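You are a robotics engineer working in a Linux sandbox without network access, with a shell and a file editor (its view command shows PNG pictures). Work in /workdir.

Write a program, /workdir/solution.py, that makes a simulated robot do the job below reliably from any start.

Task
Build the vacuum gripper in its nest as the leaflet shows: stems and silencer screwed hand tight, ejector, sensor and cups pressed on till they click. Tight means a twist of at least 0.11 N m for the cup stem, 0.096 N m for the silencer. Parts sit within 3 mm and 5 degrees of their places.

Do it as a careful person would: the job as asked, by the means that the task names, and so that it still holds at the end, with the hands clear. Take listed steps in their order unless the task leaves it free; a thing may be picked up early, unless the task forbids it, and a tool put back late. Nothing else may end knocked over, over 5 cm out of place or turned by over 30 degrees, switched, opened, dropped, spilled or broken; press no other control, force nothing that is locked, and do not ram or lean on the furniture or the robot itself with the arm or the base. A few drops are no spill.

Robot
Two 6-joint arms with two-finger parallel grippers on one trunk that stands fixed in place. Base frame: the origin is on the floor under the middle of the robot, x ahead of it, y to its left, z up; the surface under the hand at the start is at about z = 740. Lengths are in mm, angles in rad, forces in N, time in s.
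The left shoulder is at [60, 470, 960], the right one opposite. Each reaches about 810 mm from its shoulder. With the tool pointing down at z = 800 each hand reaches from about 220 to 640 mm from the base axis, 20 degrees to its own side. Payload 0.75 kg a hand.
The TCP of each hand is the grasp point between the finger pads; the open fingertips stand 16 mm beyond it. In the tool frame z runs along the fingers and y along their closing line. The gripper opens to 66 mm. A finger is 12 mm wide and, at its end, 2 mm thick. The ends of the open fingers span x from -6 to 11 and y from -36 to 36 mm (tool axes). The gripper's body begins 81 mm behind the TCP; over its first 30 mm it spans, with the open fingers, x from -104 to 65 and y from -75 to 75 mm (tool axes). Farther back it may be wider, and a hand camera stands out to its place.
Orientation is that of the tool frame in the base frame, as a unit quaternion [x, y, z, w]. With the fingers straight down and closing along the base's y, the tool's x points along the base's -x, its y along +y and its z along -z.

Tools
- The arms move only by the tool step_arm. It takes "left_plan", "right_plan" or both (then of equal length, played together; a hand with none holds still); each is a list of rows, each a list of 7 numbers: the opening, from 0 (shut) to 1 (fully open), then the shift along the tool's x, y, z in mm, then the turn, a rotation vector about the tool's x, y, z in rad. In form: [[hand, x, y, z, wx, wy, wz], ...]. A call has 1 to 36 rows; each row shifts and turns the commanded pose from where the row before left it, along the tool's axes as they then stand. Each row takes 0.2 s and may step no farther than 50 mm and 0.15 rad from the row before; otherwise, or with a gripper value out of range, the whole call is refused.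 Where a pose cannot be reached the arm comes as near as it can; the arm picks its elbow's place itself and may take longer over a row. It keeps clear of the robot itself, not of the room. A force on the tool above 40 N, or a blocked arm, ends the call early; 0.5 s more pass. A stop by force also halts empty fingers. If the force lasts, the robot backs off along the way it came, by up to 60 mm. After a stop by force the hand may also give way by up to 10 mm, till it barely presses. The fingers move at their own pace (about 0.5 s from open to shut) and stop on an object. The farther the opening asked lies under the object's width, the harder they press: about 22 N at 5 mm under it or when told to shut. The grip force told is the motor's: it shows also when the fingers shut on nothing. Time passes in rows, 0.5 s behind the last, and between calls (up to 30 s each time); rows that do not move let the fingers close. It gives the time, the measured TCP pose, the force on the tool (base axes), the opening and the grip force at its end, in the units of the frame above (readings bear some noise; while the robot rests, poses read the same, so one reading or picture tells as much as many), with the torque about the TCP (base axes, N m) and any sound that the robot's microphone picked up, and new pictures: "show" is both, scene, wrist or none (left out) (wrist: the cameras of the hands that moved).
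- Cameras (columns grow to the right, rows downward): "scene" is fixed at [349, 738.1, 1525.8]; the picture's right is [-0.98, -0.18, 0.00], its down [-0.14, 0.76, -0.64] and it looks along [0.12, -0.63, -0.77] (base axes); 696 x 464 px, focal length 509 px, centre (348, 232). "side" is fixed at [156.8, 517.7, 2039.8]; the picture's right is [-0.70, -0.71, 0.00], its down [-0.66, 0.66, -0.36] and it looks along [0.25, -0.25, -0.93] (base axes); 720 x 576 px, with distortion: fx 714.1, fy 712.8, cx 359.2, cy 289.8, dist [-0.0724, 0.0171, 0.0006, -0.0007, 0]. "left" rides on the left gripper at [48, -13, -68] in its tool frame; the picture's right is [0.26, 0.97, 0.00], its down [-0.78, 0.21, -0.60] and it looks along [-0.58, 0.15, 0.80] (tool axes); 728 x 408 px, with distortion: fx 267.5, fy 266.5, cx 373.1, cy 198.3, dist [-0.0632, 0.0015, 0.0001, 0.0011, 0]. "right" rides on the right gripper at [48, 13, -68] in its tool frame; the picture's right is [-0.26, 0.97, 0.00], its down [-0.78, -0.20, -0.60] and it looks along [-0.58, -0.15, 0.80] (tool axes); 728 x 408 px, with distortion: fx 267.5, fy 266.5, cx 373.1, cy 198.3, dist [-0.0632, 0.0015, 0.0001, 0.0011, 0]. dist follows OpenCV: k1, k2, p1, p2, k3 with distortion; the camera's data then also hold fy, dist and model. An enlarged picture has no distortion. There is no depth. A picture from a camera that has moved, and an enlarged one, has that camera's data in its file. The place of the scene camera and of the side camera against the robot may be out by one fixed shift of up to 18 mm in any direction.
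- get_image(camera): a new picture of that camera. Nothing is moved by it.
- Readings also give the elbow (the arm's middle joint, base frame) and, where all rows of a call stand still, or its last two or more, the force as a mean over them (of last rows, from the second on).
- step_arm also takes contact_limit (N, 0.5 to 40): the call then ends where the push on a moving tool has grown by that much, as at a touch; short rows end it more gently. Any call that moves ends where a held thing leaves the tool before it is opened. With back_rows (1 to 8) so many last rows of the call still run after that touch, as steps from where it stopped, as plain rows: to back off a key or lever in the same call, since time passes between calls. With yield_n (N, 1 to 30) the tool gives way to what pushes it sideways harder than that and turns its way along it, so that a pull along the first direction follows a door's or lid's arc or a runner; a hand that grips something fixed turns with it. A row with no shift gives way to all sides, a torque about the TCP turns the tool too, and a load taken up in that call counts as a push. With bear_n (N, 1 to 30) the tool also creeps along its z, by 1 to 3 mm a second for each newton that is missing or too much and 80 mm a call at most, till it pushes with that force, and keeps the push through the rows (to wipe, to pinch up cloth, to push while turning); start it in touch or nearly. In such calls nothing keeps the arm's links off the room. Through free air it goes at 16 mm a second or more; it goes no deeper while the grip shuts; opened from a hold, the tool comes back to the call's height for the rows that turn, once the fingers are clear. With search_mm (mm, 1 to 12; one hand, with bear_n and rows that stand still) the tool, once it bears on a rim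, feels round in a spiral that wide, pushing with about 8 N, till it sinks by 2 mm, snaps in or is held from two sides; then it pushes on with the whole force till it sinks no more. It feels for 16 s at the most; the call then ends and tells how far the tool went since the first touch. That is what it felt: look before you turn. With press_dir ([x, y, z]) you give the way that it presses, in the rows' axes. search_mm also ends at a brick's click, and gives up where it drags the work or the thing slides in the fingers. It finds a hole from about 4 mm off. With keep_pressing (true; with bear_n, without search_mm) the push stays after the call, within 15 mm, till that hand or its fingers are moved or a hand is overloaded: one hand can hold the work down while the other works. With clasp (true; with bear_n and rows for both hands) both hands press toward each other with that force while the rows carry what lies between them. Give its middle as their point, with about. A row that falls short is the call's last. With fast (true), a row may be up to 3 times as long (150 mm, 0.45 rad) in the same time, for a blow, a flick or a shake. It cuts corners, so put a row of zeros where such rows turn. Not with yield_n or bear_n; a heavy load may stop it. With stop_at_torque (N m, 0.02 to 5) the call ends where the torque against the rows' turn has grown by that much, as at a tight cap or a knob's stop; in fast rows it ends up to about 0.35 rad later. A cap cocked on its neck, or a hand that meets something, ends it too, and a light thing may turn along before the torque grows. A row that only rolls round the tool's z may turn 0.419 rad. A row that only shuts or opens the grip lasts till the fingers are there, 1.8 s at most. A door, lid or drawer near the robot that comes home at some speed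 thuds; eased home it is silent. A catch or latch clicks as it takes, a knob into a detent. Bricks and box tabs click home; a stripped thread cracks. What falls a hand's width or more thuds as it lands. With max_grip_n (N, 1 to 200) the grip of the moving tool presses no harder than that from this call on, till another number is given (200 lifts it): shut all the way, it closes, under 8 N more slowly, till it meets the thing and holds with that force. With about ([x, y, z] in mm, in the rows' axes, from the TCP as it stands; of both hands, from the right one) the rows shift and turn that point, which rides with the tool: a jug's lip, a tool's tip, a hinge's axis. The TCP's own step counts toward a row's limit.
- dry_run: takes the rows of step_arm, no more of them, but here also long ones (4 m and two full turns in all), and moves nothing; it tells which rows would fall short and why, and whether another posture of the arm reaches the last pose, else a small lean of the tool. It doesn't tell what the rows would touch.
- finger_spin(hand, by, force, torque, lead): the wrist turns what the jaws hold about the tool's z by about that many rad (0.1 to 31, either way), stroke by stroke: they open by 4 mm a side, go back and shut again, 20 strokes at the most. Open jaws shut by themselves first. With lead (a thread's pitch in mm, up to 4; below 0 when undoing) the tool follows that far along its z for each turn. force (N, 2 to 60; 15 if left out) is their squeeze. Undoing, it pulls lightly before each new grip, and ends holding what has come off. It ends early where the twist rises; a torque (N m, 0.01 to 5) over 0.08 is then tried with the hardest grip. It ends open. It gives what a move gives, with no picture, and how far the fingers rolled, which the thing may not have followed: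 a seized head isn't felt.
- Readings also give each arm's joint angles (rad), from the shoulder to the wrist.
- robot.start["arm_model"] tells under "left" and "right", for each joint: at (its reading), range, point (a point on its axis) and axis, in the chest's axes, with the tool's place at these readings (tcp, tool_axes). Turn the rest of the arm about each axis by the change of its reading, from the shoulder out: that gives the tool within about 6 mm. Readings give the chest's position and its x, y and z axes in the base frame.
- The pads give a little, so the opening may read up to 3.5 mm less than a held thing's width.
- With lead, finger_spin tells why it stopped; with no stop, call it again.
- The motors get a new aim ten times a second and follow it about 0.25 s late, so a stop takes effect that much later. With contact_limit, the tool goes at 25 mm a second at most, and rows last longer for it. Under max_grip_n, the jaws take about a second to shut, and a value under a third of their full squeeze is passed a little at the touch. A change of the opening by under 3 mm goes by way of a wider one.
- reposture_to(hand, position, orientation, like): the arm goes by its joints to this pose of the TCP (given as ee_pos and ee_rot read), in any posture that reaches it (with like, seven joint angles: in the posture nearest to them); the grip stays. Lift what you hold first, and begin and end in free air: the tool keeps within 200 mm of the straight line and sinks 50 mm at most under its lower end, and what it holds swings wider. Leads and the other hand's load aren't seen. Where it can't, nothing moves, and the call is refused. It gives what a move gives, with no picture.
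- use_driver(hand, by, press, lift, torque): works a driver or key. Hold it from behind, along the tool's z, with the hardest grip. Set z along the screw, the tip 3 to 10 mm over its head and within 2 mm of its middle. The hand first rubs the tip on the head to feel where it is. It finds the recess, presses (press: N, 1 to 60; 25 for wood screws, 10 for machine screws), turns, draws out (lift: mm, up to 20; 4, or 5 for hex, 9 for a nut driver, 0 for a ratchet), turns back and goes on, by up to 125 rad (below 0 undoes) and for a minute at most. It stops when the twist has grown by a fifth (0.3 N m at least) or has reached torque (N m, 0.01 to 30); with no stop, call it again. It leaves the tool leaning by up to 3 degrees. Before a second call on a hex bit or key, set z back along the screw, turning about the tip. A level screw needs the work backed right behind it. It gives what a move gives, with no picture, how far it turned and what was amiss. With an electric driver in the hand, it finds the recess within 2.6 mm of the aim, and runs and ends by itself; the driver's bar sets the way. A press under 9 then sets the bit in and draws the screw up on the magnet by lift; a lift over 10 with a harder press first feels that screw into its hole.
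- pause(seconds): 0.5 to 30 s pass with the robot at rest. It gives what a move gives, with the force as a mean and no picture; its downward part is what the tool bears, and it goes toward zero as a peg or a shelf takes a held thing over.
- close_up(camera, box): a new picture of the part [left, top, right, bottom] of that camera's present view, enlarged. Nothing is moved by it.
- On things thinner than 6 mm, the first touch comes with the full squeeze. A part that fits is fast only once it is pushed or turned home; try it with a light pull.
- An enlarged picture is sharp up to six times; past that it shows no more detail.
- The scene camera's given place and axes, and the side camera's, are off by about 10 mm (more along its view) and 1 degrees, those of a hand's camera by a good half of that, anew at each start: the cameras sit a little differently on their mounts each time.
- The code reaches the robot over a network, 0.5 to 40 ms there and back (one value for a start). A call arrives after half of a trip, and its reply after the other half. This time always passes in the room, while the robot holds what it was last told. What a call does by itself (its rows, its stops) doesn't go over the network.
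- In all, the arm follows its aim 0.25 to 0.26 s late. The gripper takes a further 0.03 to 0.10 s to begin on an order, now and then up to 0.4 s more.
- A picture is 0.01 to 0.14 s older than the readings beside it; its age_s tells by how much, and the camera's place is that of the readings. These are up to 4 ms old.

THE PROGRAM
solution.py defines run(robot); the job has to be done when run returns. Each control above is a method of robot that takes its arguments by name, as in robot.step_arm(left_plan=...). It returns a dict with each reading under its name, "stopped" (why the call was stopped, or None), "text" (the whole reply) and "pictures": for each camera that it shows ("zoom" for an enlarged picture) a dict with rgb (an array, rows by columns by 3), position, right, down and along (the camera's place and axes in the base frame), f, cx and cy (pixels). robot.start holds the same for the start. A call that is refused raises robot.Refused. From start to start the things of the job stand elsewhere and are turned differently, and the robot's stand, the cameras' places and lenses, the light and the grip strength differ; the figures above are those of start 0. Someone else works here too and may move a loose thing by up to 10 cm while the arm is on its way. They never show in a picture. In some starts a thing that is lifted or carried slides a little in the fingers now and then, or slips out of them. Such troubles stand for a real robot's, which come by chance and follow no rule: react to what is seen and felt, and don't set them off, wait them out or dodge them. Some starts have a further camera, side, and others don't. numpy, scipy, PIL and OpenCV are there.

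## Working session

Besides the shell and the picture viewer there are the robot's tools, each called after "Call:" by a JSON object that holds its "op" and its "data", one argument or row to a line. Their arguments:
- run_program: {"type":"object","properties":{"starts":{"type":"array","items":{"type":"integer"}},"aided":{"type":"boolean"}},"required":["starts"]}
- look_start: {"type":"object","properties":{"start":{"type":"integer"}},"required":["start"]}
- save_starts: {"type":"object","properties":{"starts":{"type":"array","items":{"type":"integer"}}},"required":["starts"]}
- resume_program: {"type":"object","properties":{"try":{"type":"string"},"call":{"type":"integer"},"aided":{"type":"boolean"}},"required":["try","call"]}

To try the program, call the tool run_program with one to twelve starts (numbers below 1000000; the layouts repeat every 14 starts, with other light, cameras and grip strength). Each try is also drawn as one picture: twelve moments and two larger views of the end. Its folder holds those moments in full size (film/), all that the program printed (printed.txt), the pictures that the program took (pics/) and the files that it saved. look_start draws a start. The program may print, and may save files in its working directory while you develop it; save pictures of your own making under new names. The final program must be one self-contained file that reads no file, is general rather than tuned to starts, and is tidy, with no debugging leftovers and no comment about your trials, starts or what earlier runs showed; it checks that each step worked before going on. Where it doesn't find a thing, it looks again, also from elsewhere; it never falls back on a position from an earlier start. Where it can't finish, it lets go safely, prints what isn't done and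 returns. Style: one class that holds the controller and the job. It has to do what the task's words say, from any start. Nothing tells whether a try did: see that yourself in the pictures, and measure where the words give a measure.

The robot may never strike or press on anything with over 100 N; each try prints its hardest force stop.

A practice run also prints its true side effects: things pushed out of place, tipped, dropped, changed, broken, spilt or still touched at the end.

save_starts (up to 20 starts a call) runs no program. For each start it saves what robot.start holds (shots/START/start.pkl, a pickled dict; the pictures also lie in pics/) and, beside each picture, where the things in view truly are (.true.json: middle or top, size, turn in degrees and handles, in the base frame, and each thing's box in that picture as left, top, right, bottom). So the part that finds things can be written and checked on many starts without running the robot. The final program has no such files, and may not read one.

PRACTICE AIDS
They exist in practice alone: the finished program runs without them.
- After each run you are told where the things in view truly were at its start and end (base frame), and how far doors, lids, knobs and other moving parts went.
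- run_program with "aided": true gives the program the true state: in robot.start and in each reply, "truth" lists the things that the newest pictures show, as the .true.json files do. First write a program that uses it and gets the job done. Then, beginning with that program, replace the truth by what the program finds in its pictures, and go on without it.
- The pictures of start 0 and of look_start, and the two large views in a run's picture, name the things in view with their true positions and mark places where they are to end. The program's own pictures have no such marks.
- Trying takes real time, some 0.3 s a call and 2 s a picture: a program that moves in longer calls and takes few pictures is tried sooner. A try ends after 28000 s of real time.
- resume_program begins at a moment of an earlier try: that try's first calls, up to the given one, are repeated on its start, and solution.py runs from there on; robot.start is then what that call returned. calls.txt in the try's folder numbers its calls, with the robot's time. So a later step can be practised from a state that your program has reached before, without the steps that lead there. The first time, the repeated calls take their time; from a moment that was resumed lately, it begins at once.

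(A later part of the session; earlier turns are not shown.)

```bash
cd /workdir; cat dev/part1.py
```

```text
"""Builds the vacuum gripper in its nest.

Each arm is calibrated by looking at its own fingers and at the gripper frame. Parts are found by colour and
then measured by laying their outline onto enlarged pictures of the hand cameras. The hand nearer to the frame
fits them all; the other brings what that one cannot reach. Where a hole is too far for an upright hand, the
hand leans, and screws by swinging round the part's axis. Lengths are in mm, angles in rad.
"""
from contextlib import suppress
from itertools import islice, product
from types import SimpleNamespace as Record

import cv2
import numpy as np
from scipy.ndimage import gaussian_filter1d, minimum_filter1d
from scipy.optimize import least_squares
from scipy.spatial import ConvexHull
from scipy.spatial.transform import Rotation

cv2.setNumThreads(1)

UP = np.array([0., 0., 1.])
DEG = np.pi / 180
TURN = 2 * np.pi


# ---------------------------------------------------------------- poses

def rot(v):
    return cv2.Rodrigues(np.asarray(v, float))[0]


def rotvec(R):
    return Rotation.from_matrix(R).as_rotvec()


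def pose(R=None, t=(0, 0, 0)):
    T = np.eye(4)
    T[:3, 3] = t
    if R is not None:
        T[:3, :3] = R
    return T


def twist(x):
    return pose(rot(x[3:6]), x[:3])


def untwist(T):
    return np.r_[T[:3, 3], rotvec(T[:3, :3])]


def inv(T):
    return pose(T[:3, :3].T, -T[:3, :3].T @ T[:3, 3])


def apply(T, points):
    return np.asarray(points, float) @ T[:3, :3].T + T[:3, 3]


def unit(v):
    return v / np.maximum(np.linalg.norm(v, axis=-1, keepdims=True), 1e-12)


def flat(v):
    """The length of a vector seen from above."""
    return np.hypot(v[..., 0], v[..., 1])


def squared(M):
    u, _, v = np.linalg.svd(M)
    return u @ v


def shifted(T, d):
    return pose(t=d) @ T


def raised(T, dz):
    return shifted(T, UP * dz)


def swung(T, point, turn):
    """T turned by a rotation vector about a point."""
    return pose(t=point) @ pose(rot(turn)) @ pose(t=-np.asarray(point)) @ T


def yawed(T, point, yaw):
    """T turned about the upright through a point till it has that yaw."""
    return swung(T, point, UP * (yaw - yaw_of(T)))


def facing(yaw, lean):
    """Tool axes with the fingers down and their tips leaning towards the bearing yaw."""
    return rot(UP * yaw) @ rot([0, np.pi - lean, 0])


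def yaw_of(T):
    return np.arctan2(-T[0, 1], T[1, 1])


def tilt_of(T):
    return np.arccos(min(T[2, 2], 1))


def sigmas(mm, degrees):
    return np.r_[np.broadcast_to(mm, 3), np.broadcast_to(degrees, 3) * DEG]


def root_of(weight, floor):
    """The square root of a weight matrix, with some doubt of its own added."""
    spread = np.linalg.inv(weight + np.diag(sigmas(100, 50) ** -2.)) + np.diag(floor ** 2)
    return np.linalg.cholesky(np.linalg.inv(spread)).T


# ---------------------------------------------------------------- shapes
# A shape has convex solids (rows of planes) and gives its contour as seen from a point:
# positions, tangents, outward directions, and whether they lie on the silhouette.

def corners_of(xs, ys, zs):
    return list(product(xs, ys, zs))


def circle(radius, step):
    n = max(12, int(TURN * radius / step))
    a = np.arange(n) * TURN / n
    return np.c_[np.cos(a), np.sin(a), 0 * a], np.c_[-np.sin(a), np.cos(a), 0 * a]


def spaced(p, q, step):
    n = int(np.linalg.norm(q - p) / step) + 1
    return p + (q - p) * ((np.arange(n) + .5) / n)[:, None]


def block(corners, creases=True, keep=None):
    """The convex hull of some corners."""
    corners = np.array(corners, float)
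    hull = ConvexHull(corners)
    faces = hull.equations
    edges = [(*corners[np.delete(hull.simplices[a], k)], faces[a, :3], faces[b, :3])
             for a in range(len(faces)) for k, b in enumerate(hull.neighbors[a])
             if a < b and faces[a, :3] @ faces[b, :3] < .9999]
    edges = [edge for edge in edges if np.linalg.norm(edge[1] - edge[0]) > 3]
    grazing = .2 if creases else 0

    def contour(eye, step):
        for p, q, a, b in edges:
            P = spaced(p, q, step)
            sight = unit(eye - P)
            fa, fb = sight @ a > grazing, sight @ b > grazing
            m = fa | fb if creases else fa != fb
            if keep:
                m &= keep(P)
            one = np.ones((m.sum(), 1))
            yield P[m], one * unit(q - p), one * (a + b), (fa != fb)[m]

    return Record(solids=[faces[np.unique(faces.round(4), axis=0, return_index=True)[1]]], contour=contour)


def bar(xs, ys, zs, bevel):
    """A box with bevelled edges."""
    corners = np.array(corners_of(xs, ys, zs), float)
    inward = np.sign(corners.mean(0) - corners) * bevel
    return block(np.vstack([corners + inward * (1 - axis) for axis in np.eye(3)]))


def ring(centre, radius):
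    """A level circle on a face: the rim of a hole, or a mark."""
    def contour(eye, step):
        if eye[2] > centre[2]:
            out, along = circle(radius, step / 2)
            yield np.array(centre) + out * radius, along, -out, np.zeros(len(out), bool)

    return Record(solids=[], contour=contour)


def lathed(profile):
    """A body of revolution about z, from (radius, height) pairs going up."""
    p = np.vstack([[0, profile[0][1]], profile, [0, profile[-1][1]]]).astype(float)
    d = unit(np.diff(p, axis=0))
    normal = np.c_[d[:, 1], -d[:, 0]]
    solids = []
    for (r0, z0), (r1, z1) in zip(p, p[1:]):
        if z1 > z0:
            k = (r1 - r0) / (z1 - z0)
            wall = np.c_[circle(10, np.pi)[0] - k * UP, np.full(20, k * z0 - .99 * r0)] / np.hypot(1, k)
            solids.append(np.vstack([wall, [0, 0, 1, -z1], [0, 0, -1, z0]]))

    def contour(eye, step):
        for i in range(1, len(p) - 1):
            out, along = circle(p[i, 0], step)
            P = out * p[i, 0] + UP * p[i, 1]
            A, B = [out * n[0] + UP * n[1] for n in normal[i - 1:i + 1]]
            fa, fb = ((eye - P) * A).sum(1) > 0, ((eye - P) * B).sum(1) > 0
            m = fa | fb
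            yield P[m], along[m], (A + B)[m], (fa != fb)[m]
            k = normal[i] @ (p[i] - [0, eye[2]]) / (normal[i, 0] * flat(eye) + 1e-9)
            if d[i, 1] > 0 and np.linalg.norm(p[i + 1] - p[i]) >= 1.5 and abs(k) < 1:
                line = spaced(p[i], p[i + 1], step)
                one = np.ones((len(line), 1))
                for a in np.arctan2(eye[1], eye[0]) + np.arccos(k) * np.array([-1, 1]):
                    e = np.array([[np.cos(a), np.sin(a), 0], UP])
                    yield line @ e, one * (d[i] @ e), one * (normal[i] @ e), np.ones(len(line), bool)

    return Record(solids=solids, contour=contour)


def placed(shapes, T):
    """The solids of the shapes, moved by T."""
    return [planes @ inv(T) for shape in shapes for planes in shape.solids]


def moved(shape, offset):
    def contour(eye, step):
        for P, *rest in shape.contour(eye - offset, step):
            yield (P + offset, *rest)

    return Record(solids=placed([shape], pose(t=offset)), contour=contour)


def crossed(planes, eye, points, grow, reach=1.):
    """Which of the sight lines from eye to the points pass through a convex solid."""
    a = planes[:, :3] @ eye + planes[:, 3] - grow
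    b = planes[:, :3] @ (points - eye).T + 1e-12
    t = -a[:, None] / b
    return np.where(b < 0, t, 0).max(0, initial=0) < np.where(b > 0, t, reach).min(0, initial=reach)


def outline(shapes, eye, step):
    """The visible contour of the shapes: points, tangents, outward directions, silhouette flags."""
    P, T, N, rim = [np.concatenate(x) for x in zip(*[c for shape in shapes for c in shape.contour(eye, step)])]
    solids = [planes for shape in shapes for planes in shape.solids]
    seen = np.ones(len(P), bool)
    for planes in solids:
        seen &= ~crossed(planes, eye, P, -.1)
    P, T, N, rim = P[seen], T[seen], N[seen], rim[seen]
    out = np.cross(T, P - eye)
    out = unit(out * np.sign((out * N).sum(1))[:, None])
    for planes in solids:
        rim &= ~crossed(planes, eye, P + .6 * out, 0, 9)
    return P, T, out, rim


def cloud(corners, step):
    """Points spread over the convex hull of some corners."""
    corners = np.array(corners, float)
    P = np.vstack([corners] + [spaced(corners[face[k - 1]], corners[face[k]], step)
                               for face in ConvexHull(corners).simplices for k in range(3)])
    return P[np.unique(np.rint(1.5 * P / step), axis=0, return_index=True)[1]]


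# ---------------------------------------------------------------- pictures

def view_of(picture):
    """A picture with its camera."""
    rgb = np.asarray(picture['rgb'], np.float32)
    axes = squared(np.array([picture[k] for k in ('right', 'down', 'along')]).T)
    return Record(rgb=rgb, size=np.array(rgb.shape[1::-1]), place=pose(axes, picture['position']), maps=None,
                  f=np.array([picture['f'], picture.get('fy', picture['f'])], float),
                  centre=np.array([picture['cx'], picture['cy']], float) - .5,
                  dist=np.array(picture.get('dist', np.zeros(5)), float))


def project(view, P):
    depth = np.maximum(P[..., 2], 1e-3)
    x, y = P[..., 0] / depth, P[..., 1] / depth
    k1, k2, p1, p2, k3 = view.dist
    r = np.minimum(x * x + y * y, 3.5)
    g = 1 + r * (k1 + r * (k2 + r * k3))
    return np.stack([x * g + 2 * p1 * x * y + p2 * (r + 2 * x * x),
                     y * g + 2 * p2 * x * y + p1 * (r + 2 * y * y)], -1) * view.f + view.centre


def rays(view, pixels):
    pixels = np.atleast_2d(np.array(pixels, float))
    P = np.c_[(pixels - view.centre) / view.f, np.ones(len(pixels))]
    for _ in range(30):
        P[:, :2] += (pixels - project(view, P)) / view.f
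    return unit(P)


def in_sight(view, P, blockers=()):
    """Which points (camera axes) lie in the picture and behind none of the blockers."""
    u = project(view, P)
    seen = (u > 3).all(1) & (u < view.size - 4).all(1) & (P[:, 2] > 15)
    for planes in blockers:
        seen &= ~crossed(planes, np.zeros(3), P, .5)
    return seen


def colour_map(view, name):
    """How much each pixel has the named colour, from 0 to 1, judged against the grey of the table."""
    if view.maps is None:
        rgb = cv2.GaussianBlur(view.rgb, (0, 0), .7)
        some = rgb[::4, ::4].reshape(-1, 3)
        bright = some.mean(1)
        grey = some[(np.ptp(some, axis=1) < .3 * bright) & (bright >= np.percentile(bright, 60)) & (bright < 245)]
        table = np.median(grey, 0) if len(grey) > 50 else np.full(3, 140.)
        r, g, b = np.moveaxis(rgb * table.mean() / table, 2, 0)
        light = (r + g + b) / 3 / table.mean()

        def over(p, q, low, high):
            return np.clip(((p - q) / (p + q + 20) - low) / (high - low), 0, 1)

        view.maps = dict(blue=over(b, r, .1, .3), green=over(g, r, .06, .2) * over(g, b, 0, .08),
                         red=over(r, g, .14, .28), warm=over(r, b, .05, .17) * (1 - over(r, g, .16, .26)),
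                         yellow=over(g, b, .3, .45), dark=np.clip((.75 - light) / .3, 0, 1),
                         white=np.clip((light - 1.15) / .15, 0, 1))
    return view.maps[name].astype(np.float32)


def sample(image, pixels):
    at = np.asarray(pixels, np.float32)
    at = at if at.ndim == 3 else at[None]
    return cv2.remap(image, at[..., 0], at[..., 1], cv2.INTER_LINEAR, borderMode=cv2.BORDER_REPLICATE)


def crossings(view, pixels, normals, reach, colour):
    """Along each normal, in half pixels from -reach on: the strength of the edge there (1 is clear)."""
    image = view.rgb if colour is None else colour_map(view, colour)
    s = np.arange(-reach - 1, reach + 1.1, .5)
    line = pixels[:, None] + s[None, :, None] * normals[:, None]
    aside = np.c_[-normals[:, 1], normals[:, 0]][:, None]
    profile = sum(sample(image, line + k * aside) for k in (-1.5, 0, 1.5)) / 3
    drop = profile[:, :-4] - profile[:, 4:]
    return s[2:-2], np.linalg.norm(drop, axis=2) / 8 if colour is None else drop / .15


def nearest_edges(view, pixels, normals, reach, colour):
    """How far along each normal the nearest strong edge lies, and whether there is one."""
    s, strength = crossings(view, pixels, normals, reach + 1.5, colour)
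    mid = strength[:, 1:-1]
    score = mid * (mid >= strength[:, :-2]) * (mid > strength[:, 2:]) * np.exp(-.5 * (s[1:-1] / reach) ** 2)
    rows, k = np.arange(len(pixels)), score.argmax(1) + 1
    a, b, c = strength[rows, k - 1], strength[rows, k], strength[rows, k + 1]
    return s[k] + .25 * (a - c) / np.minimum(a - 2 * b + c, -1e-9), (score.max(1) > 0) & (b > 1)


def fit_pose(view, shapes, guess, doubt, blockers=(), step=.7, colour=None, reach=0.):
    """The pose of shapes in a camera's axes, found by laying their outline onto the picture's edges.

    With a colour, the silhouette is first drawn to that colour's border, from reach (mm) away and then ever less.
    Without, poses round about are tried for how well the whole contour meets edges (merit).
    doubt tells how far the guess may be out, in its own axes. score and share are the parts of the contour and
    of the silhouette that lie on an edge in the end.
    """
    fit = Record(T=guess, x=np.zeros(6), weight=np.zeros((6, 6)), share=0, score=0, count=0, merit=0)
    scale = view.f[0] / np.linalg.norm(guess[:3, 3])
    near = max(2., .25 * scale)

    def contour(silhouette):
        P, along, out, rim = outline(shapes, inv(fit.T)[:3, 3], step)
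        use = in_sight(view, apply(fit.T, P), blockers) & (rim | (not silhouette))
        if use.sum() < 10:
            raise LookupError
        P, along, out = P[use], along[use], out[use]
        u, ahead, outside = [project(view, apply(fit.T, P + .05 * d)) for d in (0, along, out)]
        normals = unit(ahead - u)[:, ::-1] * [-1, 1]
        normals *= np.sign(((outside - u) * normals).sum(1))[:, None]
        J = np.stack([((project(view, apply(guess @ twist(fit.x + e * h), P)) - u) * normals).sum(1) / h
                      for e, h in zip(np.eye(6), sigmas(1e-3, 1e-3))], 1)
        return u, normals, J, rim[use]

    def shift(dx):
        fit.x = fit.x + dx
        fit.T = guess @ twist(fit.x)

    def draw(pixels, border=None):
        u, normals, J, rim = contour(border is not None)
        offset, found = nearest_edges(view, u, normals, pixels, border)
        dx = np.zeros(6)
        for k in range(6):
            spread = max(pixels / 3 * .7 ** k, .2 * near)
            w = found / (1 + ((J @ dx - offset) / spread) ** 2) ** 2 / (spread * (2 if border else 3)) ** 2
            fit.weight = J.T @ (w[:, None] * J)
            dx = np.linalg.solve(fit.weight + np.diag(doubt ** -2.), J.T @ (w * offset) - fit.x / doubt ** 2)
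        shift(dx)
        return found & (abs(J @ dx - offset) < .45 * near), rim

    def search(pixels):
        u, normals, J, _ = contour(False)
        few = slice(None, None, len(u) // 300 + 1)
        s, strength = crossings(view, u[few], normals[few], 5 * pixels, None)
        strength, J = np.log1p(strength ** 2).astype(np.float32), J[few]
        moves = np.linalg.cholesky(np.linalg.inv(J.T @ J / len(J) / (pixels / 2) ** 2 + np.diag(doubt ** -2.)))
< truncated lines 385-392 >
... borderMode=cv2.BORDER_REPLICATE).mean(1)
            merit = merit - .01 * (((fit.x + tries) / doubt) ** 2).sum(1)
            best = tries[np.unique(-merit, return_index=True)[1].take(range(30), mode='clip')]
        fit.merit = merit.max()
        shift(best[0])

    try:
        if colour:
            pixels = min(reach * scale, 60)
            while pixels > 1.5 * near:
                draw(pixels, colour)
                pixels *= .6
            draw(1.5 * near, colour)
            draw(1.5 * near)
        else:
            for pixels in (scale, .6 * scale, .4 * scale):
                search(max(pixels, 2.))
        good, rim = draw(near if colour else near / 2)
    except LookupError:
        return fit
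    fit.count, fit.score, fit.share = int(good.sum()), good.mean(), good[rim].sum() / max(rim.sum(), 1)
    return fit


def best_of(fits):
    return max(fits, key=lambda fit: fit.merit)


def centred(view, shapes, T, colour, reach):
    """T moved across the picture, by reach (mm) at most, to where the shapes best cover that colour."""
    scale = view.f[0] / T[2, 3]
    shrink = min(1, 2 / scale)
    image = cv2.resize(colour_map(view, colour), None, fx=shrink, fy=shrink, interpolation=cv2.INTER_AREA)
    u = (project(view, apply(T, outline(shapes, inv(T)[:3, 3], 2.)[0])) + .5) * shrink - .5
    corner = np.floor(u.min(0)) - 6
    mask = np.zeros((np.ptp(u, axis=0) + 14).astype(int)[::-1], np.float32)
    cv2.fillConvexPoly(mask, cv2.convexHull(np.rint(u - corner).astype(np.int32)), 1)
    mask = 1.7 * mask - .7 * cv2.dilate(mask, np.ones((9, 9)))
    cover = cv2.filter2D(image, -1, mask, anchor=(0, 0), borderType=cv2.BORDER_CONSTANT)
    offsets = (np.indices(cover.shape)[::-1].reshape(2, -1).T - corner) / (scale * shrink)
    cover = cover.ravel() * np.clip(1 - .5 * (flat(offsets) / reach) ** 4, 0, 1)
    return shifted(T, (*offsets[cover.argmax()], 0)) if cover.max() > 0 else T


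def fit_part(view, kind, guess, doubt, blockers, reach, whole=False):
    """A part's pose in the camera's axes, from a guess and from where its colour lies; whole: with its spigot."""
    starts = [centred(view, kind.coloured, guess, kind.colour, reach)]
    if np.linalg.norm(starts[0][:3, 3] - guess[:3, 3]) > .7:
        starts.append(guess)
    if whole and kind.body != kind.colour:
        starts.append(centred(view, kind.shapes, guess, kind.body, reach))
    return best_of(fit_pose(view, kind.whole if whole else kind.shapes, T @ pose(rot(UP * spin)), doubt, blockers)
                   for T in starts for spin in kind.spins)


# ---------------------------------------------------------------- the things of the job
# The frame's origin is the middle of its top; y points towards the ejector's hole.
# A part's origin is the middle of the face that it seats on, with z up.

TABLE_Z, HOLDER_Z, FRAME_Z = 740., 758., 794.
CORNERS = [(49, -78), (49, 78), (-49, -78), (-49, 78)]
HOLES = {(0, 0): 5.4, (0, 43): 6.8, (0, -43): 4.6, **dict.fromkeys(CORNERS, 5.9)}
FRAME = [bar((-x, x), ys, (-18, 0), .6) for x, ys in ((64, (63, 93)), (64, (-93, -63)), (20, (-63, 63)))]
FRAME += [ring((*xy, 0), radius) for xy, radius in HOLES.items()]
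PAD = np.array([3., 0., 11.])  # the middle of the fingertips, in the tool's axes


def kind_of(name, colour, shapes, radius, height, spigot, bore, grip, **more):
    """A kind of part. It is held at the height grip with the point pad of the fingers, and its spigot (of the
    radius bore) enters at the height mouth over the frame. It is screwed to the twist tight, or pressed with up
    to force. middle is the height of its colour; slope is that of its axis when it lies on the table."""
    usual = dict(body=colour, coloured=shapes, middle=.5 * height, spins=[0], pad=PAD, seat=0, mouth=0,
                 tight=None, force=None, lean=0, slope=0, posts=[(radius + .5, height)],
                 hull=[lathed([(radius + 1, 0), (radius + 1, height + 1)])],
                 whole=shapes + [lathed([(bore - .5, -spigot), (bore, .5 - spigot), (bore, 0)])] if spigot else shapes)
    return Record(name=name, colour=colour, shapes=shapes, radius=radius, height=height, spigot=spigot, grip=grip,
                  **{**usual, **more})


HEXAGON = [(r * np.cos(a), r * np.sin(a), z) for a in np.arange(6) * 60 * DEG
           for r, z in ((10.4, .6), (10.4, 5.4), (9.7, 6))]
SILENCER = kind_of('silencer', 'warm', [lathed([(9, 6), (9, 27), (7, 30)]), block(HEXAGON)], 9, 30, 7, 5, 14,
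                   spins=np.array([0, 20, 40]) * DEG, tight=.096)
EJECTOR = kind_of('ejector', 'warm', [lathed([(10.2, 0), (11, .8), (11, 5), (11, 7), (11, 23.2), (10.2, 24)]),
                                      ring((0, 0, 24.2), 5)], 11, 24, 13, 6.5, 13, force=24)
CAP = [(6.5, 26), (6.5, 28.2), (5.7, 29)]
SENSOR = kind_of('sensor', 'green', [lathed([(8.2, 0), (9, .8), (9, 25.2), (8.2, 26), *CAP])], 9, 29, 11, 4.3, 14,
                 body='dark', coloured=[lathed(CAP)], middle=27.5, force=20)
STEM = kind_of('stem', 'warm', [lathed([(10, 0), (10.8, 1.2), (10.8, 16.8), (10, 18), (7.5, 18), (7.5, 23.2),
                                        (6.8, 24), (4, 24), (4, 31.5), (3, 33)])], 11, 33, 8, 5.5, 10,
               posts=[(11, 18), (7.5, 24), (4, 33)], middle=13, tight=.11)
CUP = kind_of('cup', 'red', [lathed([(9, 0), (9, 11), (15, 14), (15, 15), (10.5, 18), (15, 21), (15, 22), (11.5, 24),
                                     (18, 29), (17.5, 29.6)])], 18, 29.6, 0, 0, 29,
              pad=np.array([1.5, 0., -2.]), middle=20, seat=24, mouth=33, force=12, lean=19 * DEG, slope=14 * DEG)


def gripping(kind, base, yaw, lean):
    """The tool's pose to hold a part that stands at base. From the side it is held with the fingertips."""
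    R = facing(yaw, lean)
    pad, height = (kind.pad, kind.grip) if abs(lean) < 48 * DEG else (PAD, min(kind.grip, 18))
    return pose(R, base + UP * height - R @ pad)


def side_hold(kind, lean):
    """The tool's pose in the axes of a part that it holds by its sides, at that lean to its axis."""
    return gripping(kind, np.zeros(3), np.pi * (lean < 0), lean)


def end_holds(kind):
    """The tool's poses in the axes of a lying part that it holds by its ends."""
    turns = [rot(UP * lean) @ [[0, 0, 1], [side, 0, 0], [0, side, 0]]
             for lean in (0, .15, -.15, .35, -.35, .6, -.6) for side in (1, -1)]
    return [pose(R, UP * (kind.height - kind.spigot) / 2 - R @ PAD) for R in turns]


def span(kind, hold):
    """A part's width between the fingers."""
    return kind.height + kind.spigot if abs(hold[2, 1]) > .7 else 2 * kind.radius


def middle_of(kind, T):
    return apply(T, UP * (kind.height - kind.spigot) / 2)


def tilted(kind, spot, heading, tilt):
    """The pose of a part that rests on a spot with its top tilted towards a heading."""
    T = pose(rot(UP * heading) @ rot([0, tilt, 0]))
    z = np.hypot(min(kind.radius, 15) * np.sin(tilt), (kind.height + kind.spigot) / 2 * np.cos(tilt))
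    return shifted(T, spot + UP * z - middle_of(kind, T))


def lying(kind, spot, heading):
    return tilted(kind, spot, heading, np.pi / 2 - kind.slope)


def resting(T):
    """A round part's pose without its spin: exactly on end where it nearly is, else with its x downwards."""
    axis = T[:3, 2]
    if on_its_end(T):
        return pose(np.diag([1, np.sign(axis[2]), np.sign(axis[2])]), T[:3, 3])
    side = unit(np.cross(UP, axis))
    return pose(np.c_[np.cross(side, axis), side, axis], T[:3, 3])


def on_its_end(T):
    return abs(T[2, 2]) > .95


def upright(T):
    return T[2, 2] > .95


# ---------------------------------------------------------------- the hand, in the tool's axes

WEDGE = np.array([(8.05, 0, 16), (-2.1, 0, 16), (7.8, 1.8, 16), (-2, 1, 16),
                  (15.5, 3.8, -25), (-16.1, 3.8, -25), (16, 19.8, -25), (-16, 19.8, -25)])
KNUCKLE = np.array([(x, y, z) for x, z in ((16, -22), (26, -46), (27, -56), (20, -75), (-26, -75), (-26, -50),
                                           (-16, -22)) for y in (5, 26)], float)
FINGER_POINTS = np.vstack([cloud(WEDGE, 4), cloud(KNUCKLE, 7)])
BODY_POINTS = np.vstack([cloud(corners_of(*box), 12) for box in (
    ((-22, 31), (-75, 75), (-96, -68)), ((-110, -35), (-22, 22), (-130, -86)), ((-35, 25), (-30, 30), (-200, -96)))])
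CAMERA_POINTS = cloud(corners_of((-9, 9), (-9, 9), (-19, 0)), 4)


def both_sides(points, width):
    return [(points + [0, width / 2, 0]) * [1, side, 1] for side in (-1, 1)]


def fingers(width):
    return [block(corners, creases=False, keep=lambda P: P[:, 2] > -8) for corners in both_sides(WEDGE, width)]


def own_blockers(arm):
    """What of the hand lies in its camera's view."""
    return placed([block(c) for c in both_sides(WEDGE, arm.width) + both_sides(KNUCKLE, arm.width)], inv(arm.mount))


def hand_points(arm, width):
    return np.vstack([*both_sides(FINGER_POINTS, width), BODY_POINTS, apply(arm.mount, CAMERA_POINTS)])


def clearance(P, posts):
    """How far points keep from upright cylinders (x, y, radius, top), up to 15 mm."""
    x, y, radius, top = np.reshape(posts, (-1, 4)).T
    P = P[P[:, 2] < top.max(initial=0) + 15]
    return np.maximum(np.hypot(P[:, :1] - x, P[:, 1:2] - y) - radius, P[:, 2:] - top).min(initial=15)


# ---------------------------------------------------------------- an arm
# q are joint readings. read() is the tool's pose as the robot reckons it, tool() where it truly is.

JOINTS = [0, 1, 3, 4, 5, 6]
STIFFNESS = np.array([43., 265., 227., 10., 37., 10.4])  # N m / rad


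def arm_of(name, start):
    """An arm's kinematics, its calibration, what it was last told and what it holds."""
    model = start['arm_model'][name]
    chest = pose(squared(np.array(start['chest axes']).T), start['chest position'])
    arm = Record(name=name, home=np.array(model['at'])[JOINTS], limits=np.array(model['range'])[JOINTS],
                 points=apply(chest, np.array(model['point'])[JOINTS]),
                 axes=unit(np.array(model['axis'])[JOINTS]) @ chest[:3, :3].T,
                 rest=chest @ pose(squared(np.array(model['tool_axes']).T), model['tcp']),
                 lens=view_of(start['pictures'][name]), offsets=np.zeros(6), trim=np.zeros(6),
                 sense=np.zeros(6), opening=66., command=None, astray=True, frame=None, held=None)
    arm.zero = chain(arm, np.zeros(6))
    take_readings(arm, start)
    arm.aim = arm.q
    arm.drawn_mount = arm.mount = inv(read(arm, arm.q)) @ arm.lens.place
    return arm


def take_readings(arm, reply):
    T = pose(Rotation.from_quat(reply[arm.name + '_ee_rot']).as_matrix(), reply[arm.name + '_ee_pos'])
    q = np.array(reply[arm.name + '_joint angles'])[JOINTS]
    J, U = jacobian(arm, q) / sigmas(.06, .05)[:, None], read(arm, q)
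    miss = np.r_[T[:3, 3] - U[:3, 3], rotvec(T[:3, :3] @ U[:3, :3].T)] / sigmas(.06, .05)
    arm.q = q + np.linalg.solve(J.T @ J + np.eye(6) / .0007 ** 2, J.T @ miss)
    arm.width, arm.twist = reply[arm.name + '_gripper_width'], reply[arm.name + '_torque'][2]


def chain(arm, q):
    R, t, axes, points = np.eye(3), np.zeros(3), [], []
    for axis, point, angle in zip(arm.axes, arm.points, q - arm.home):
        axes.append(R @ axis)
        points.append(R @ point + t)
        turn = rot(axis * angle)
        R, t = R @ turn, t + R @ (point - turn @ point)
    return pose(R, t) @ arm.rest, np.array(axes), np.array(points)


def read(arm, q):
    return chain(arm, q)[0]


def tool(arm, q=None):
    return read(arm, (arm.q if q is None else q) + arm.offsets)


def camera(arm):
    return tool(arm) @ arm.mount


def bearing(arm, point):
    return np.arctan2(point[1] - arm.points[1, 1], point[0] - arm.points[1, 0])


def jacobian(arm, q, point=(0, 0, 0)):
    T, axes, points = chain(arm, q)
    return np.vstack([np.cross(axes, apply(T, point) - points).T, axes.T])


def solve(arm, T):
    """Joint readings that put the tool at T, or as near as it reaches; elbow up and wrist unflipped."""
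    zero, axes, points = arm.zero
    upper, fore = points[2] - points[1], points[4] - points[2]
    a, b = np.linalg.norm(upper), np.linalg.norm(fore)
    wrist = apply(T @ inv(zero), points[4]) - points[1]
    bend = np.arccos(np.clip((wrist @ wrist - a * a - b * b) / (2 * a * b), -1, .98))
    crook = np.arctan2(upper[0], upper[2])
    lean = np.arctan2(flat(wrist), wrist[2]) - np.arctan2(b * np.sin(bend), a + b * np.cos(bend))
    q = np.array([np.arctan2(wrist[1], wrist[0]) * np.sign(axes[0, 2]), lean - crook, bend + crook, 0, 0, 0])
    M = read(arm, q)[:3, :3].T @ T[:3, :3]
    angles = np.arctan2(M[1, 2], M[0, 2]), np.arccos(np.clip(M[2, 2], -1, 1)), np.arctan2(M[2, 1], -M[2, 0])
    q[3:] = angles * np.sign([axes[3, 2], axes[4, 1], axes[5, 2]])
    return q - arm.offsets


def easy(arm, T):
    """Whether the arm gets there well bent, with the wrist not straight and no joint at its stop."""
    q = solve(arm, T)
    to_stop = np.minimum(q - arm.limits[:, 0], arm.limits[:, 1] - q).min()
    return q[2] > .5 and q[4] > .35 and abs(q[3]) < 2.2 and to_stop > .1


def slack(arm, q):
    """How far beyond its command a joint comes to rest, for weight and friction: that band's middle and half width."""
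    lever = -jacobian(arm, q)[2] / 1000
    low = np.array([-.003, .011 * lever[1], 0, -.0035, .03 * lever[4] - .002, -.0035])
    high = np.array([.003, .008 + .056 * lever[1], .014, .0035, .03 * lever[4] + .006, .003])
    return (low + high) / 2 + arm.trim, (high - low) / 2


def inch(arm, point, goal):
    """Joint readings that bring a point of the tool to a goal nearby, by the shoulder and the wrist alone."""
    q = arm.q.copy()
    for _ in range(3):
        J = jacobian(arm, q + arm.offsets, point)[:3, [1, 3, 4]]
        q[[1, 3, 4]] += np.linalg.solve(J.T @ J + 100 * np.eye(3), J.T @ (goal - apply(tool(arm, q), point)))
    return q


def adjust(arm, hand, sights):
    """Fit the joints' offsets, the camera's mount and the frame's place to the sights of the fingers and the frame."""
    prior = np.r_[np.full(6, 2.5 * DEG), sigmas(6, .7), 100, 100, 4, .5]
    start = np.r_[arm.offsets, untwist(arm.mount @ inv(arm.drawn_mount)), arm.frame[:3, 3], yaw_of(arm.frame)]
    centre = np.r_[np.zeros(12), start[12:14], FRAME_Z, start[15]]
    roots = [root_of(fit.weight, sigmas(.6, .15)) for _, fit in sights]
    hand_root = hand and root_of(hand.weight, sigmas(.15, .1))

    def unpack(x):
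        return x[:6], twist(x[6:12]) @ arm.drawn_mount, pose(rot(UP * x[15]), x[12:15])

    def misses(x):
        offsets, mount, frame = unpack(x)
        out = [(x - centre) / prior] + ([hand_root @ untwist(inv(mount @ hand.T))] if hand else [])
        for (q, fit), root in zip(sights, roots):
            r = root @ untwist(inv(read(arm, q + offsets) @ mount @ fit.T) @ frame)
            out.append(r / (1 + r @ r / 16) ** .25)
        return np.concatenate(out)

    arm.offsets, arm.mount, arm.frame = unpack(least_squares(misses, start, x_scale=prior, max_nfev=20).x)
```

```bash
cd /workdir; sed -n 1,440p dev/part2.py
```

```text
# ---------------------------------------------------------------- finding parts and planning the hand's place

COASTING = np.array([.03, 1, 1, 1, 1, 1])  # steps beyond which a joint swings on, and friction does not hold it back
CLEAR_Z = 895.  # the fingertips travel at this height or above
SIGHT = np.array([-np.sin(22 * DEG), 0, np.cos(22 * DEG)])  # the camera's line just past the fingertips
AREAS = dict(red=(300, 4000), green=(20, 400), warm=(150, 1600), dark=(200, 1100), blue=(2500, 40000))
LEANS = np.arange(0, 56, 5) * DEG
ASIDE = np.array([90, -90, 70, -70, 110, -110, 140, -130]) * DEG  # leans to a part's axis that serve to turn it over
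HEADINGS = np.arange(0, 360, 15) * DEG
LEANING = [(heading, tilt * DEG) for tilt, n in ((30, 3), (60, 2), (120, 2), (150, 3)) for heading in HEADINGS[::n]]
TURNS = np.arange(-100, 101, 4) * DEG
FRAME_POSTS = [(x, y, 22) for x in (-49, -16, 16, 49) for y in (-78, 78)] + [(0, y, 29) for y in (-43, 0, 43)]
FLANGE = block(corners_of((-26, 26), (-26, 26), (-46, -24)))
TABLE = (0, 0, 9999, TABLE_Z)
REACH = 720.  # how far from a shoulder a part can be taken
GAP = 15.  # by how much the fingers open wider than a part


def lookout(arm, point, distance, turn=0., lean=0.):
    """A pose whose camera has a point in view. Where that is awkward, the hand leans otherwise and stays back."""
    for step, sense in product(range(30), (1, -1)):
        R = facing(bearing(arm, point) + turn * .96 ** step, np.clip(lean + sense * step * 3 * DEG, 0, 40 * DEG))
        T = pose(R, point - R @ (arm.drawn_mount[:3, 3] + (distance + 6 * step) * SIGHT))
        if easy(arm, T):
            return T
    raise RuntimeError('the hand cannot look there')


def patches(view, eye, colour, z):
    """Patches of a colour, of a part's size and not printed on paper, as they would lie at the height z."""
    mask = cv2.morphologyEx((colour_map(view, colour) > .5).astype(np.uint8), cv2.MORPH_CLOSE, np.ones((3, 3)))
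    count, labels, stats, centres = cv2.connectedComponentsWithStats(mask)
    found = []
    for k in range(1, count):
        ray, across, down = rays(view, centres[k] + [[0, 0], [1, 0], [0, 1]]) @ eye[:3, :3].T
        far = (z - eye[2, 3]) / min(ray[2], -1e-3)
        area = stats[k, 4] * far ** 2 * np.linalg.norm(np.cross(across - ray, down - ray))
        if ray[2] < -.3 and AREAS[colour][0] < area < AREAS[colour][1]:
            own = labels == k
            around = cv2.dilate(own.astype(np.uint8), np.ones((13, 13))) > mask
            fringe = colour == 'warm' and colour_map(view, 'red')[around].mean() > .12
            if colour_map(view, 'white')[around].mean() < .25 and not fringe:
                found.append(Record(at=eye[:3, 3] + far * ray, ray=ray, area=area, colour=colour,
                                    yellow=colour_map(view, 'yellow')[own].mean() > .3))
    return found


def likeness(kind, patch):
    """How much a patch looks like a kind of part: 2 by its telling colour, 1 by that of its body, else 0."""
    return (patch.colour == kind.body) if patch.colour != kind.colour else 1 + (patch.yellow == (kind is EJECTOR))


def at_height(patch, z):
    return patch.at + patch.ray * (z - patch.at[2]) / patch.ray[2]


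def posts_of(patch):
    """The part of a patch as upright cylinders, were it in a holder."""
    kind = max((STEM, EJECTOR, SENSOR, CUP), key=lambda kind: likeness(kind, patch))
    x, y, _ = at_height(patch, HOLDER_Z + kind.middle)
    return [(x, y, radius + 1, HOLDER_Z + top) for radius, top in kind.posts]


def distance_to(arm, point):
    return flat(point[:2] - arm.points[1, :2])


def find_frame(view, eye, blockers):
    """The frame's pose in the camera's axes, with nothing known but that it lies level at its usual height."""
    fits = []
    for patch in sorted(patches(view, eye, 'blue', FRAME_Z - 5), key=lambda patch: -patch.area)[:2]:
        for yaw in np.arange(-60, 91, 30) * DEG:
            guess = centred(view, FRAME, inv(eye) @ pose(rot(UP * yaw), (*patch.at[:2], FRAME_Z)), 'blue', 70)
            fits.append(fit_pose(view, FRAME, guess, sigmas(20, (4, 4, 15)), blockers, 2., 'blue', 25))
    return max(fits, key=lambda fit: fit.count * fit.share ** 2, default=None)


def find_fingers(view, arm):
    """The tool's pose in the camera's axes: the camera is shifted about till the fingers' outline is dark inside."""
    shapes, drawn, steps = fingers(arm.width), inv(arm.drawn_mount), np.arange(-24, 25, 2.)
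    P, _, out, rim = outline(shapes, arm.drawn_mount[:3, 3], 2.)
    shifts, dark = np.array(corners_of(steps, steps, steps)), colour_map(view, 'dark')
    inside, outside = [sample(dark, project(view, apply(drawn, (P + mm * out)[rim] + shifts[:, None])))
                       for mm in (-1.3, 1.3)]
    guesses = [drawn @ pose(t=shift) for shift in shifts[np.argsort((outside - inside).mean(1))[:5]]]
    fits = [fit_pose(view, shapes, T, sigmas(6, .7), (), .7, 'dark', 3) for T in guesses]
    return max(fits, key=lambda fit: fit.share)


def fit_resting(view, eye, kind, rest, blockers, reach):
    """Measure a part that rests about like that. rest is the pose found, in the base frame."""
    axes = abs(rest[:3, :3].T)
    doubt = sigmas(axes @ (8, 8, 3), np.maximum(axes @ (1, 1, 10), (1, 5 * abs(rest[2, 0]), 15)))
    fit = fit_part(view, kind, inv(eye) @ rest, doubt, blockers, reach, not upright(rest))
    fit.kind, fit.rest = kind, resting(eye @ fit.T)
    return fit


def bettered(view, eye, fit, blockers):
    """The fit of a part that may lean on something, made better by trying it at other angles."""
    middle = middle_of(fit.kind, fit.rest)
    for _ in range(3):
        rest = shifted(fit.rest, middle - middle_of(fit.kind, fit.rest))
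        rests = [swung(rest, middle, axis * angle) for axis in rest[:3, :2].T for angle in (.2, -.2)]
        best = best_of(fit_resting(view, eye, fit.kind, rest, blockers, 8) for rest in rests)
        if best.merit < fit.merit + .02:
            break
        fit = best
    return fit


def clutter(view, eye, blockers, middle):
    """Of a grid on the table round a point: where something else than bare table shows, and where it is hidden."""
    steps = np.arange(-180, 181, 6.)
    P = np.array(corners_of(middle[0] + steps, middle[1] + steps, [TABLE_Z + 6]))
    taken = np.max([colour_map(view, name) for name in ('dark', 'blue', 'red', 'warm')], axis=0)
    taken = sample(taken, project(view, apply(inv(eye), P)))[0] > .7
    shown = in_sight(view, apply(inv(eye), P), blockers)
    return P[shown & taken], P[~shown]


def low_posts(points):
    return [(x, y, 3, HOLDER_Z) for x, y, _ in points]


def ways_round(arm, rest, hold):
    """The tool's poses for a hold on a resting part: one for each of TURNS if the part stands on end."""
    T, base = rest @ hold, rest[:3, 3]
    return [yawed(T, base, bearing(arm, base) + turn) for turn in TURNS] if on_its_end(rest) else [T]


def room(arm, opening, poses, posts, brush=False):
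    """For each pose, how far the open hand keeps from other things and from the leaflet's side of the table;
    negative where the arm does not get there easily. With brush, the fingertips may touch low things."""
    hand, posts = hand_points(arm, opening), np.reshape(posts, (-1, 4))
    low, back = posts[:, 3] <= HOLDER_Z, max(arm.frame[0, 3] + 70, apply(poses[0], PAD)[0] + 50)
    out = np.full(len(poses), -1.)
    for k, T in enumerate(poses):
        if T[2, 2] < -.4 and easy(arm, T) and easy(arm, raised(T, 5)):
            P = apply(T, hand)
            out[k] = min(clearance(P, posts[~low]) + 3 * brush, max(1 + 3 * clearance(P, posts[low]), 4.1 * brush),
                         clearance(P[hand[:, 2] < -30], np.vstack([TABLE, posts[low]])),
                         (back + .5 * (P[:, 2] - TABLE_Z) - P[:, 0]).min())
    return out


def grasp(arm, kind, rest, hold, posts, brush=False):
    """The best pose of the tool for a hold on a resting part, or None."""
    poses = ways_round(arm, rest, hold)
    free = minimum_filter1d(room(arm, span(kind, hold) + GAP, poses, posts, brush), 3, mode='nearest')
    worth = np.where(free > 4, np.minimum(free, 12) - 2 * abs(TURNS[:len(poses)]), -99)
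    return poses[worth.argmax()] if free.max() > 4 else None


def picks(arm, part):
    """Ways to take a part at all, each a hold, the tool's pose and the turn by which the fingers set it straight."""
    kind = part.kind
    holds = [side_hold(kind, lean) for lean in (*LEANS, *ASIDE)] + end_holds(kind)
    for askew in (0,) if on_its_end(part.rest) else (0, 25 * DEG, -25 * DEG):
        for brush in (False, True):
            for hold in holds:
                goal = grasp(arm, kind, straightened(kind, part.rest, askew), hold, part.posts, brush)
                if goal is not None:
                    yield hold, goal, askew


def straightened(kind, rest, askew):
    return swung(rest, apply(rest, UP * kind.grip), UP * askew)


def stances(arm, kind, base, posts, margin=3.):
    """The ways to fit a part at base, best first: a lean, the yaws that the hand can swing between,
    and the yaw from which its camera sees the hole. A well bent elbow moves more exactly."""
    ways, mouth = [], base + UP * (kind.mouth - kind.seat)
    for lean in LEANS[LEANS >= kind.lean]:
        poses = ways_round(arm, pose(t=base), side_hold(kind, lean))
        free = np.flatnonzero(room(arm, 2 * kind.radius + GAP, poses, posts) > margin)
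        for run in np.split(free, np.flatnonzero(np.diff(free) > 1) + 1):
            if len(run) > 4:
                yaws = bearing(arm, base) + TURNS[run]
                sight = np.array([clearance(spaced(apply(poses[k], arm.mount[:3, 3]), mouth, 3), posts) for k in run])
                stretch = np.array([max(0, 1 - solve(arm, poses[k])[2]) for k in run])
                edge = np.minimum(run - run[0], run[-1] - run) < 2
                best = np.argmax(sight - 4 * abs(yaws - yaws.mean()) - 20 * edge - 25 * stretch)
                swing = np.ptp(yaws)
                worth = swing - 1.5 * stretch[best] if kind.tight else min(swing, 1) - 4 * stretch[best]
                ways.append(Record(lean=lean, low=yaws[0], high=yaws[-1], yaw=yaws[best], worth=worth - 2.5 * lean))
    if not ways and margin > 0:
        return stances(arm, kind, base, posts, margin - 1.5)
    return sorted(ways, key=lambda way: -way.worth)


def standing(arm, base, yaw):
    """The tool's pose at that yaw with the held part upright at base."""
    return yawed(pose(t=base) @ inv(arm.held.T), base, yaw)


def line(arm, start, goal, mm):
    """Joint readings along a straight way of the tool."""
    turn, shift = rotvec(goal[:3, :3] @ start[:3, :3].T), goal[:3, 3] - start[:3, 3]
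    n = int(max(np.linalg.norm(shift) / mm, np.linalg.norm(turn) / .08)) + 1
    return [solve(arm, pose(rot(turn * s) @ start[:3, :3], start[:3, 3] + shift * s)) for s in np.arange(1, n + 1) / n]


def route(arm, goal):
    """Joint readings along a way that goes up, over and down."""
    def lifted(T):
        return raised(T, max(0, CLEAR_Z - apply(T, PAD)[2]))

    start = tool(arm, arm.aim)
    up, over = lifted(start), lifted(goal)
    a, b = solve(arm, up), solve(arm, over)
    n = int(max(np.linalg.norm(up[:3, 3] - over[:3, 3]) / 42, np.linalg.norm(untwist(inv(up) @ over)[3:]) / .125,
                abs(a - b).max() / .2)) + 1
    across = [solve(arm, lifted(tool(arm, q))) for q in np.linspace(a, b, n + 1)[1:]]
    return line(arm, start, up, 30) + across + line(arm, over, goal, 25)


def pushing(arm, q, point, force):
    """The joints' torques that push a point of the tool down."""
    return -force * jacobian(arm, q + arm.offsets, point)[2] / 1000


# ---------------------------------------------------------------- the controller and the job

class Assembler:
    """Moves the arms, measures with their cameras, and fits the parts one by one."""

    SEARCH = np.array(corners_of((300, 430, 560), range(-560, 561, 160), [HOLDER_Z]))
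    BETWEEN = np.array([380., 0., TABLE_Z])  # a part of the table that both hands reach
    VARIETY = np.array([0, 0, 35, -35, 15, -15, 0, 25]) * DEG  # one for each try at a piece of work

    def __init__(self, robot):
        self.robot = robot
        self.arms = [arm_of(name, robot.start) for name in ('left', 'right')]
        self.main, self.helper = self.arms  # the main arm fits the parts; the helper brings what that cannot reach
        self.heard = ''
        self.slots = []
        self.stock = {}  # where a part of each kind was last seen in its holder
        self.clue = None  # where the part now wanted was last seen or felt
        self.variety = 0.  # how far the hand is turned to look, which changes from try to try

    # ------------------------------------------------------------ moving

    def call(self, control, **arguments):
        try:
            reply = getattr(self.robot, control)(**arguments)
        except self.robot.Refused as refusal:
            raise RuntimeError(f'{control} was refused: {refusal}') from None
        if 'left_ee_pos' in reply:
            for arm in self.arms:
                take_readings(arm, reply)
        self.heard += str(reply.get('heard', ''))
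        return reply

    def jump(self, arm, q):
        """Go by the joints through free air, which also makes the arm's command known exactly."""
        T = read(arm, q - slack(arm, q)[0])
        reply = self.call('reposture_to', hand=arm.name, position=T[:3, 3].tolist(), like=np.insert(q, 2, 0).tolist(),
                          orientation=Rotation.from_matrix(T[:3, :3]).as_quat().tolist())
        arm.command, arm.aim, arm.sense, arm.astray = T, arm.q, np.zeros(6), False
        self.check(arm, reply)

    def check(self, arm, reply):
        """Raise an error if a move was stopped or the held part is lost."""
        trouble = reply['stopped']
        if arm.held and (arm.width < arm.held.kind.radius or 'left the tool' in str(trouble)):
            trouble = f'the {arm.held.kind.name} has left the fingers'
            arm.held, self.clue = None, apply(tool(arm), PAD)
        if trouble:
            sag = np.maximum(np.subtract(*slack(arm, arm.q)), 0)
            arm.command, arm.aim, arm.sense, arm.astray = read(arm, arm.q - sag), arm.q, np.zeros(6), True
            raise RuntimeError(f'the {arm.name} arm stopped: {trouble}')

    def play(self, arm, steps, free=True, fast=False):
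        """Go through steps of (joint readings, opening or None, joint torques to add). Each command leads its joint
        by what weight and friction hold it back. A move that is free of contact also teaches how much that is."""
        rows, stride = [], 2.5 if fast else 1
        for q, opening, torque in steps:
            arm.opening = arm.opening if opening is None else opening
            arm.sense = np.clip(arm.sense + (q - arm.aim) / .0015, -1, 1) * (abs(q - arm.aim) < COASTING)
            arm.aim = q
            middle, half = slack(arm, q)
            goal = read(arm, q - middle + arm.sense * half + torque / STIFFNESS)
            way = untwist(inv(arm.command) @ goal)
            count = int(max(np.linalg.norm(way[:3]) / 49.5, np.linalg.norm(way[3:]) / .149) / stride) + 1
            for remaining in range(count, 0, -1):
                row = untwist(inv(arm.command) @ goal) / remaining
                row = np.r_[row[:3].round(1), row[3:].round(4)]
                rows.append([float(arm.opening / 66), *row.tolist()])
                arm.command = arm.command @ twist(row)
        for k in range(0, len(rows), 36):
            self.check(arm, self.call('step_arm', fast=fast, **{arm.name + '_plan': rows[k:k + 36]}))
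        if free:
            arm.trim = arm.trim + .2 * np.clip(arm.q - arm.aim, -.008, .008) * (abs(arm.sense) == 1)

    def travel(self, arm, goal, opening=None):
        if apply(tool(arm), PAD)[2] > CLEAR_Z - 75:
            self.jump(arm, arm.q)
        self.play(arm, [(q, opening, 0) for q in route(arm, goal)])

    def move(self, arm, goal, opening=None, mm=12.):
        self.play(arm, [(q, opening, 0) for q in line(arm, tool(arm, arm.aim), goal, mm)])

    def creep(self, arm, goal, rows=1, opening=None, torque=0):
        """Go a little way from where the arm is to these joint readings; joints with no way to go are left slack."""
        arm.aim, arm.sense = arm.q, arm.sense.clip(-.6, .6) * (0, 1, 0, 0, 0, 0)
        self.play(arm, [(q, opening, torque) for q in np.linspace(arm.q, goal, rows + 1)[1:]], free=False)

    def grip(self, arm, openings):
        self.play(arm, [(arm.aim, opening, 0) for opening in openings], free=False)

    def guide(self, arm, point, goal, within):
        """Bring a point of the tool down to a goal nearby: the wrist aims it, then the shoulder lowers it."""
        lag = np.zeros(6)
        for _ in range(14):
            way = inch(arm, point, goal) - arm.q
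            mm = way * np.linalg.norm(jacobian(arm, arm.q + arm.offsets, point)[:3], axis=0)
            if flat(mm[3:]) > within:
                way[1] *= max(0, 1 - 2.5 / (abs(mm[1]) + 1e-6))
                way[3:] *= abs(mm[3:]) > within / 2
            elif abs(mm[1]) > within + .5:
                way[3:] = 0
            else:
                break
            q = arm.q + way
            self.creep(arm, q, int(abs(way[1]) / .004) + 1, torque=lag * STIFFNESS * (way != 0))
            lag = np.clip(lag + .5 * (q - arm.q) * (way != 0), -.006, .006)

    def press(self, arm, point, most, travel):
        """Push a point of the tool down, the harder the less it goes, till it has gone that far or something clicks.
        Tells whether it clicked."""
        start, force = apply(tool(arm), point), 0
        for _ in range(16):
            now = apply(tool(arm), point)
            if 'snap' in self.heard or start[2] - now[2] > travel or force > most:
                break
            q = inch(arm, point, now - 1.8 * UP)
            self.creep(arm, q, 2, torque=pushing(arm, q, point, force))
            force += most / 4.5 * np.clip(1 - (now - apply(tool(arm), point))[2] / 2.5, 0, 1)
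        return 'snap' in self.heard

    def rise(self, arm, mm):
        start = tool(arm)
        arm.aim, arm.sense = arm.q, np.zeros(6)
        way = line(arm, start, raised(start, mm / 3), 4) + line(arm, raised(start, mm / 3), raised(start, mm), 14)
        self.play(arm, [(q, None, 0) for q in way])

    def park(self, arm):
        point = np.array([300, 1.1 * arm.points[1, 1], CLEAR_Z + 65])
        goal = pose(facing(bearing(arm, point), 0), point)
        if arm.astray:
            self.jump(arm, solve(arm, goal))
        elif np.linalg.norm(tool(arm)[:3, 3] - point) > 30:
            self.travel(arm, goal, None if arm.held else 66)

    def other(self, arm):
        return self.helper if arm is self.main else self.main

    def visit(self, arm, goal):
        """Take a picture from a pose, with the other arm out of the way."""
        self.park(self.other(arm))
        self.travel(arm, goal, None if arm.held else 66)
        return self.look(arm)

    # ------------------------------------------------------------ seeing

    def look(self, arm):
        return view_of(self.call('get_image', camera=arm.name)['pictures'][arm.name])

    def overview(self):
        """A picture of the fixed camera, with both arms out of its way."""
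        for arm in reversed(self.arms):
            self.park(arm)
        return view_of(self.call('get_image', camera='scene')['pictures']['scene'])

    def zoom(self, arm, points):
        """An enlarged picture that holds these points (camera axes)."""
        u = project(arm.lens, points)
        box = np.clip(np.r_[u.min(0) - 3, u.max(0) + 3], 0, np.tile(arm.lens.size, 2))
        if (box[2:] - box[:2]).min() < 10:
            raise RuntimeError('the place is out of the picture')
        return view_of(self.call('close_up', camera=arm.name, box=[int(x) for x in box])['pictures']['zoom'])

    def zoom_on(self, arm, kind, T, margin, below=0):
        r = kind.radius + margin
        return self.zoom(arm, apply(T, corners_of((-r, r), (-r, r), (-5 - below, kind.height + 3))))

    def fitted(self, but):
        """The filled slots, other than those on the axis of one."""
        return [slot for slot in self.slots if slot.filled and (but is None or flat(slot.at - but.at) > 1)]

    def hulls(self, frame, but=None):
        """The parts on the frame, as solids."""
        return [planes for slot in self.fitted(but) for planes in placed(slot.kind.hull, frame @ pose(t=slot.at))]

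    def posts(self, arm, but=None):
        """The parts on the frame, as upright cylinders."""
        return [(*apply(arm.frame, slot.at)[:2], radius, FRAME_Z + slot.at[2] + top)
                for slot in self.fitted(but) for radius, top in slot.kind.posts]

    def see_fingers(self, arm, view):
        fit = find_fingers(view, arm)
        if fit.share < .75:
            return None
        close = self.zoom(arm, apply(fit.T, [(x, y, z) for x, z in ((9, 17), (-11, -7)) for y in (-41, 41)]))
        fine = fit_pose(close, fingers(arm.width), fit.T, sigmas(6, .7), (), .5, 'dark', 1)
        return fine if fine.share > .75 else fit

    def see_frame(self, arm, view, reach=6., doubt=sigmas(4, 1.5)):
        guess = inv(camera(arm)) @ arm.frame
        blockers = own_blockers(arm) + self.hulls(guess)
        if arm.held:
            blockers += placed(arm.held.kind.hull, inv(arm.mount) @ arm.held.T)
        return fit_pose(view, FRAME, guess, doubt, blockers, 2., 'blue', reach)

    def see_held(self, arm, view, reach):
        """Measure anew how the part sits in the fingers; it may have swung round between them."""
        kind = arm.held.kind
        for angles, doubt in (([0], sigmas(2, (4, 4, 15))), (range(-40, 41, 8), sigmas(5, (10, 10, 15)))):
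            guesses = [inv(arm.mount) @ swung(arm.held.T, kind.pad, (0, angle * DEG, 0)) for angle in angles]
            fit = best_of(fit_part(view, kind, T, doubt, own_blockers(arm), reach) for T in guesses)
            if fit.score > .55:
                arm.held.T = arm.mount @ fit.T
                return
        raise RuntimeError(f'the {kind.name} is not seen in the fingers')

    def see_seat(self, arm, slot, close, frame, doubt, blockers):
        """The frame's pose (camera axes) made exact round a slot, from an enlarged picture."""
        shapes = FRAME + [moved(shape, other.at) for other in self.slots for shape in other.kind.shapes
                          if other.filled and flat(other.at - slot.at) < 1 and other.at[2] < slot.at[2]]
        shapes = [moved(shape, -slot.at) for shape in shapes]
        blockers = blockers + own_blockers(arm) + self.hulls(frame, slot)
        fit = fit_pose(close, shapes, frame @ pose(t=slot.at), sigmas(doubt, .4), blockers)
        if fit.score < .3:
            raise RuntimeError('the frame is not seen')
        return fit.T @ pose(t=-slot.at)

    def frame_in_view(self, arm):
```

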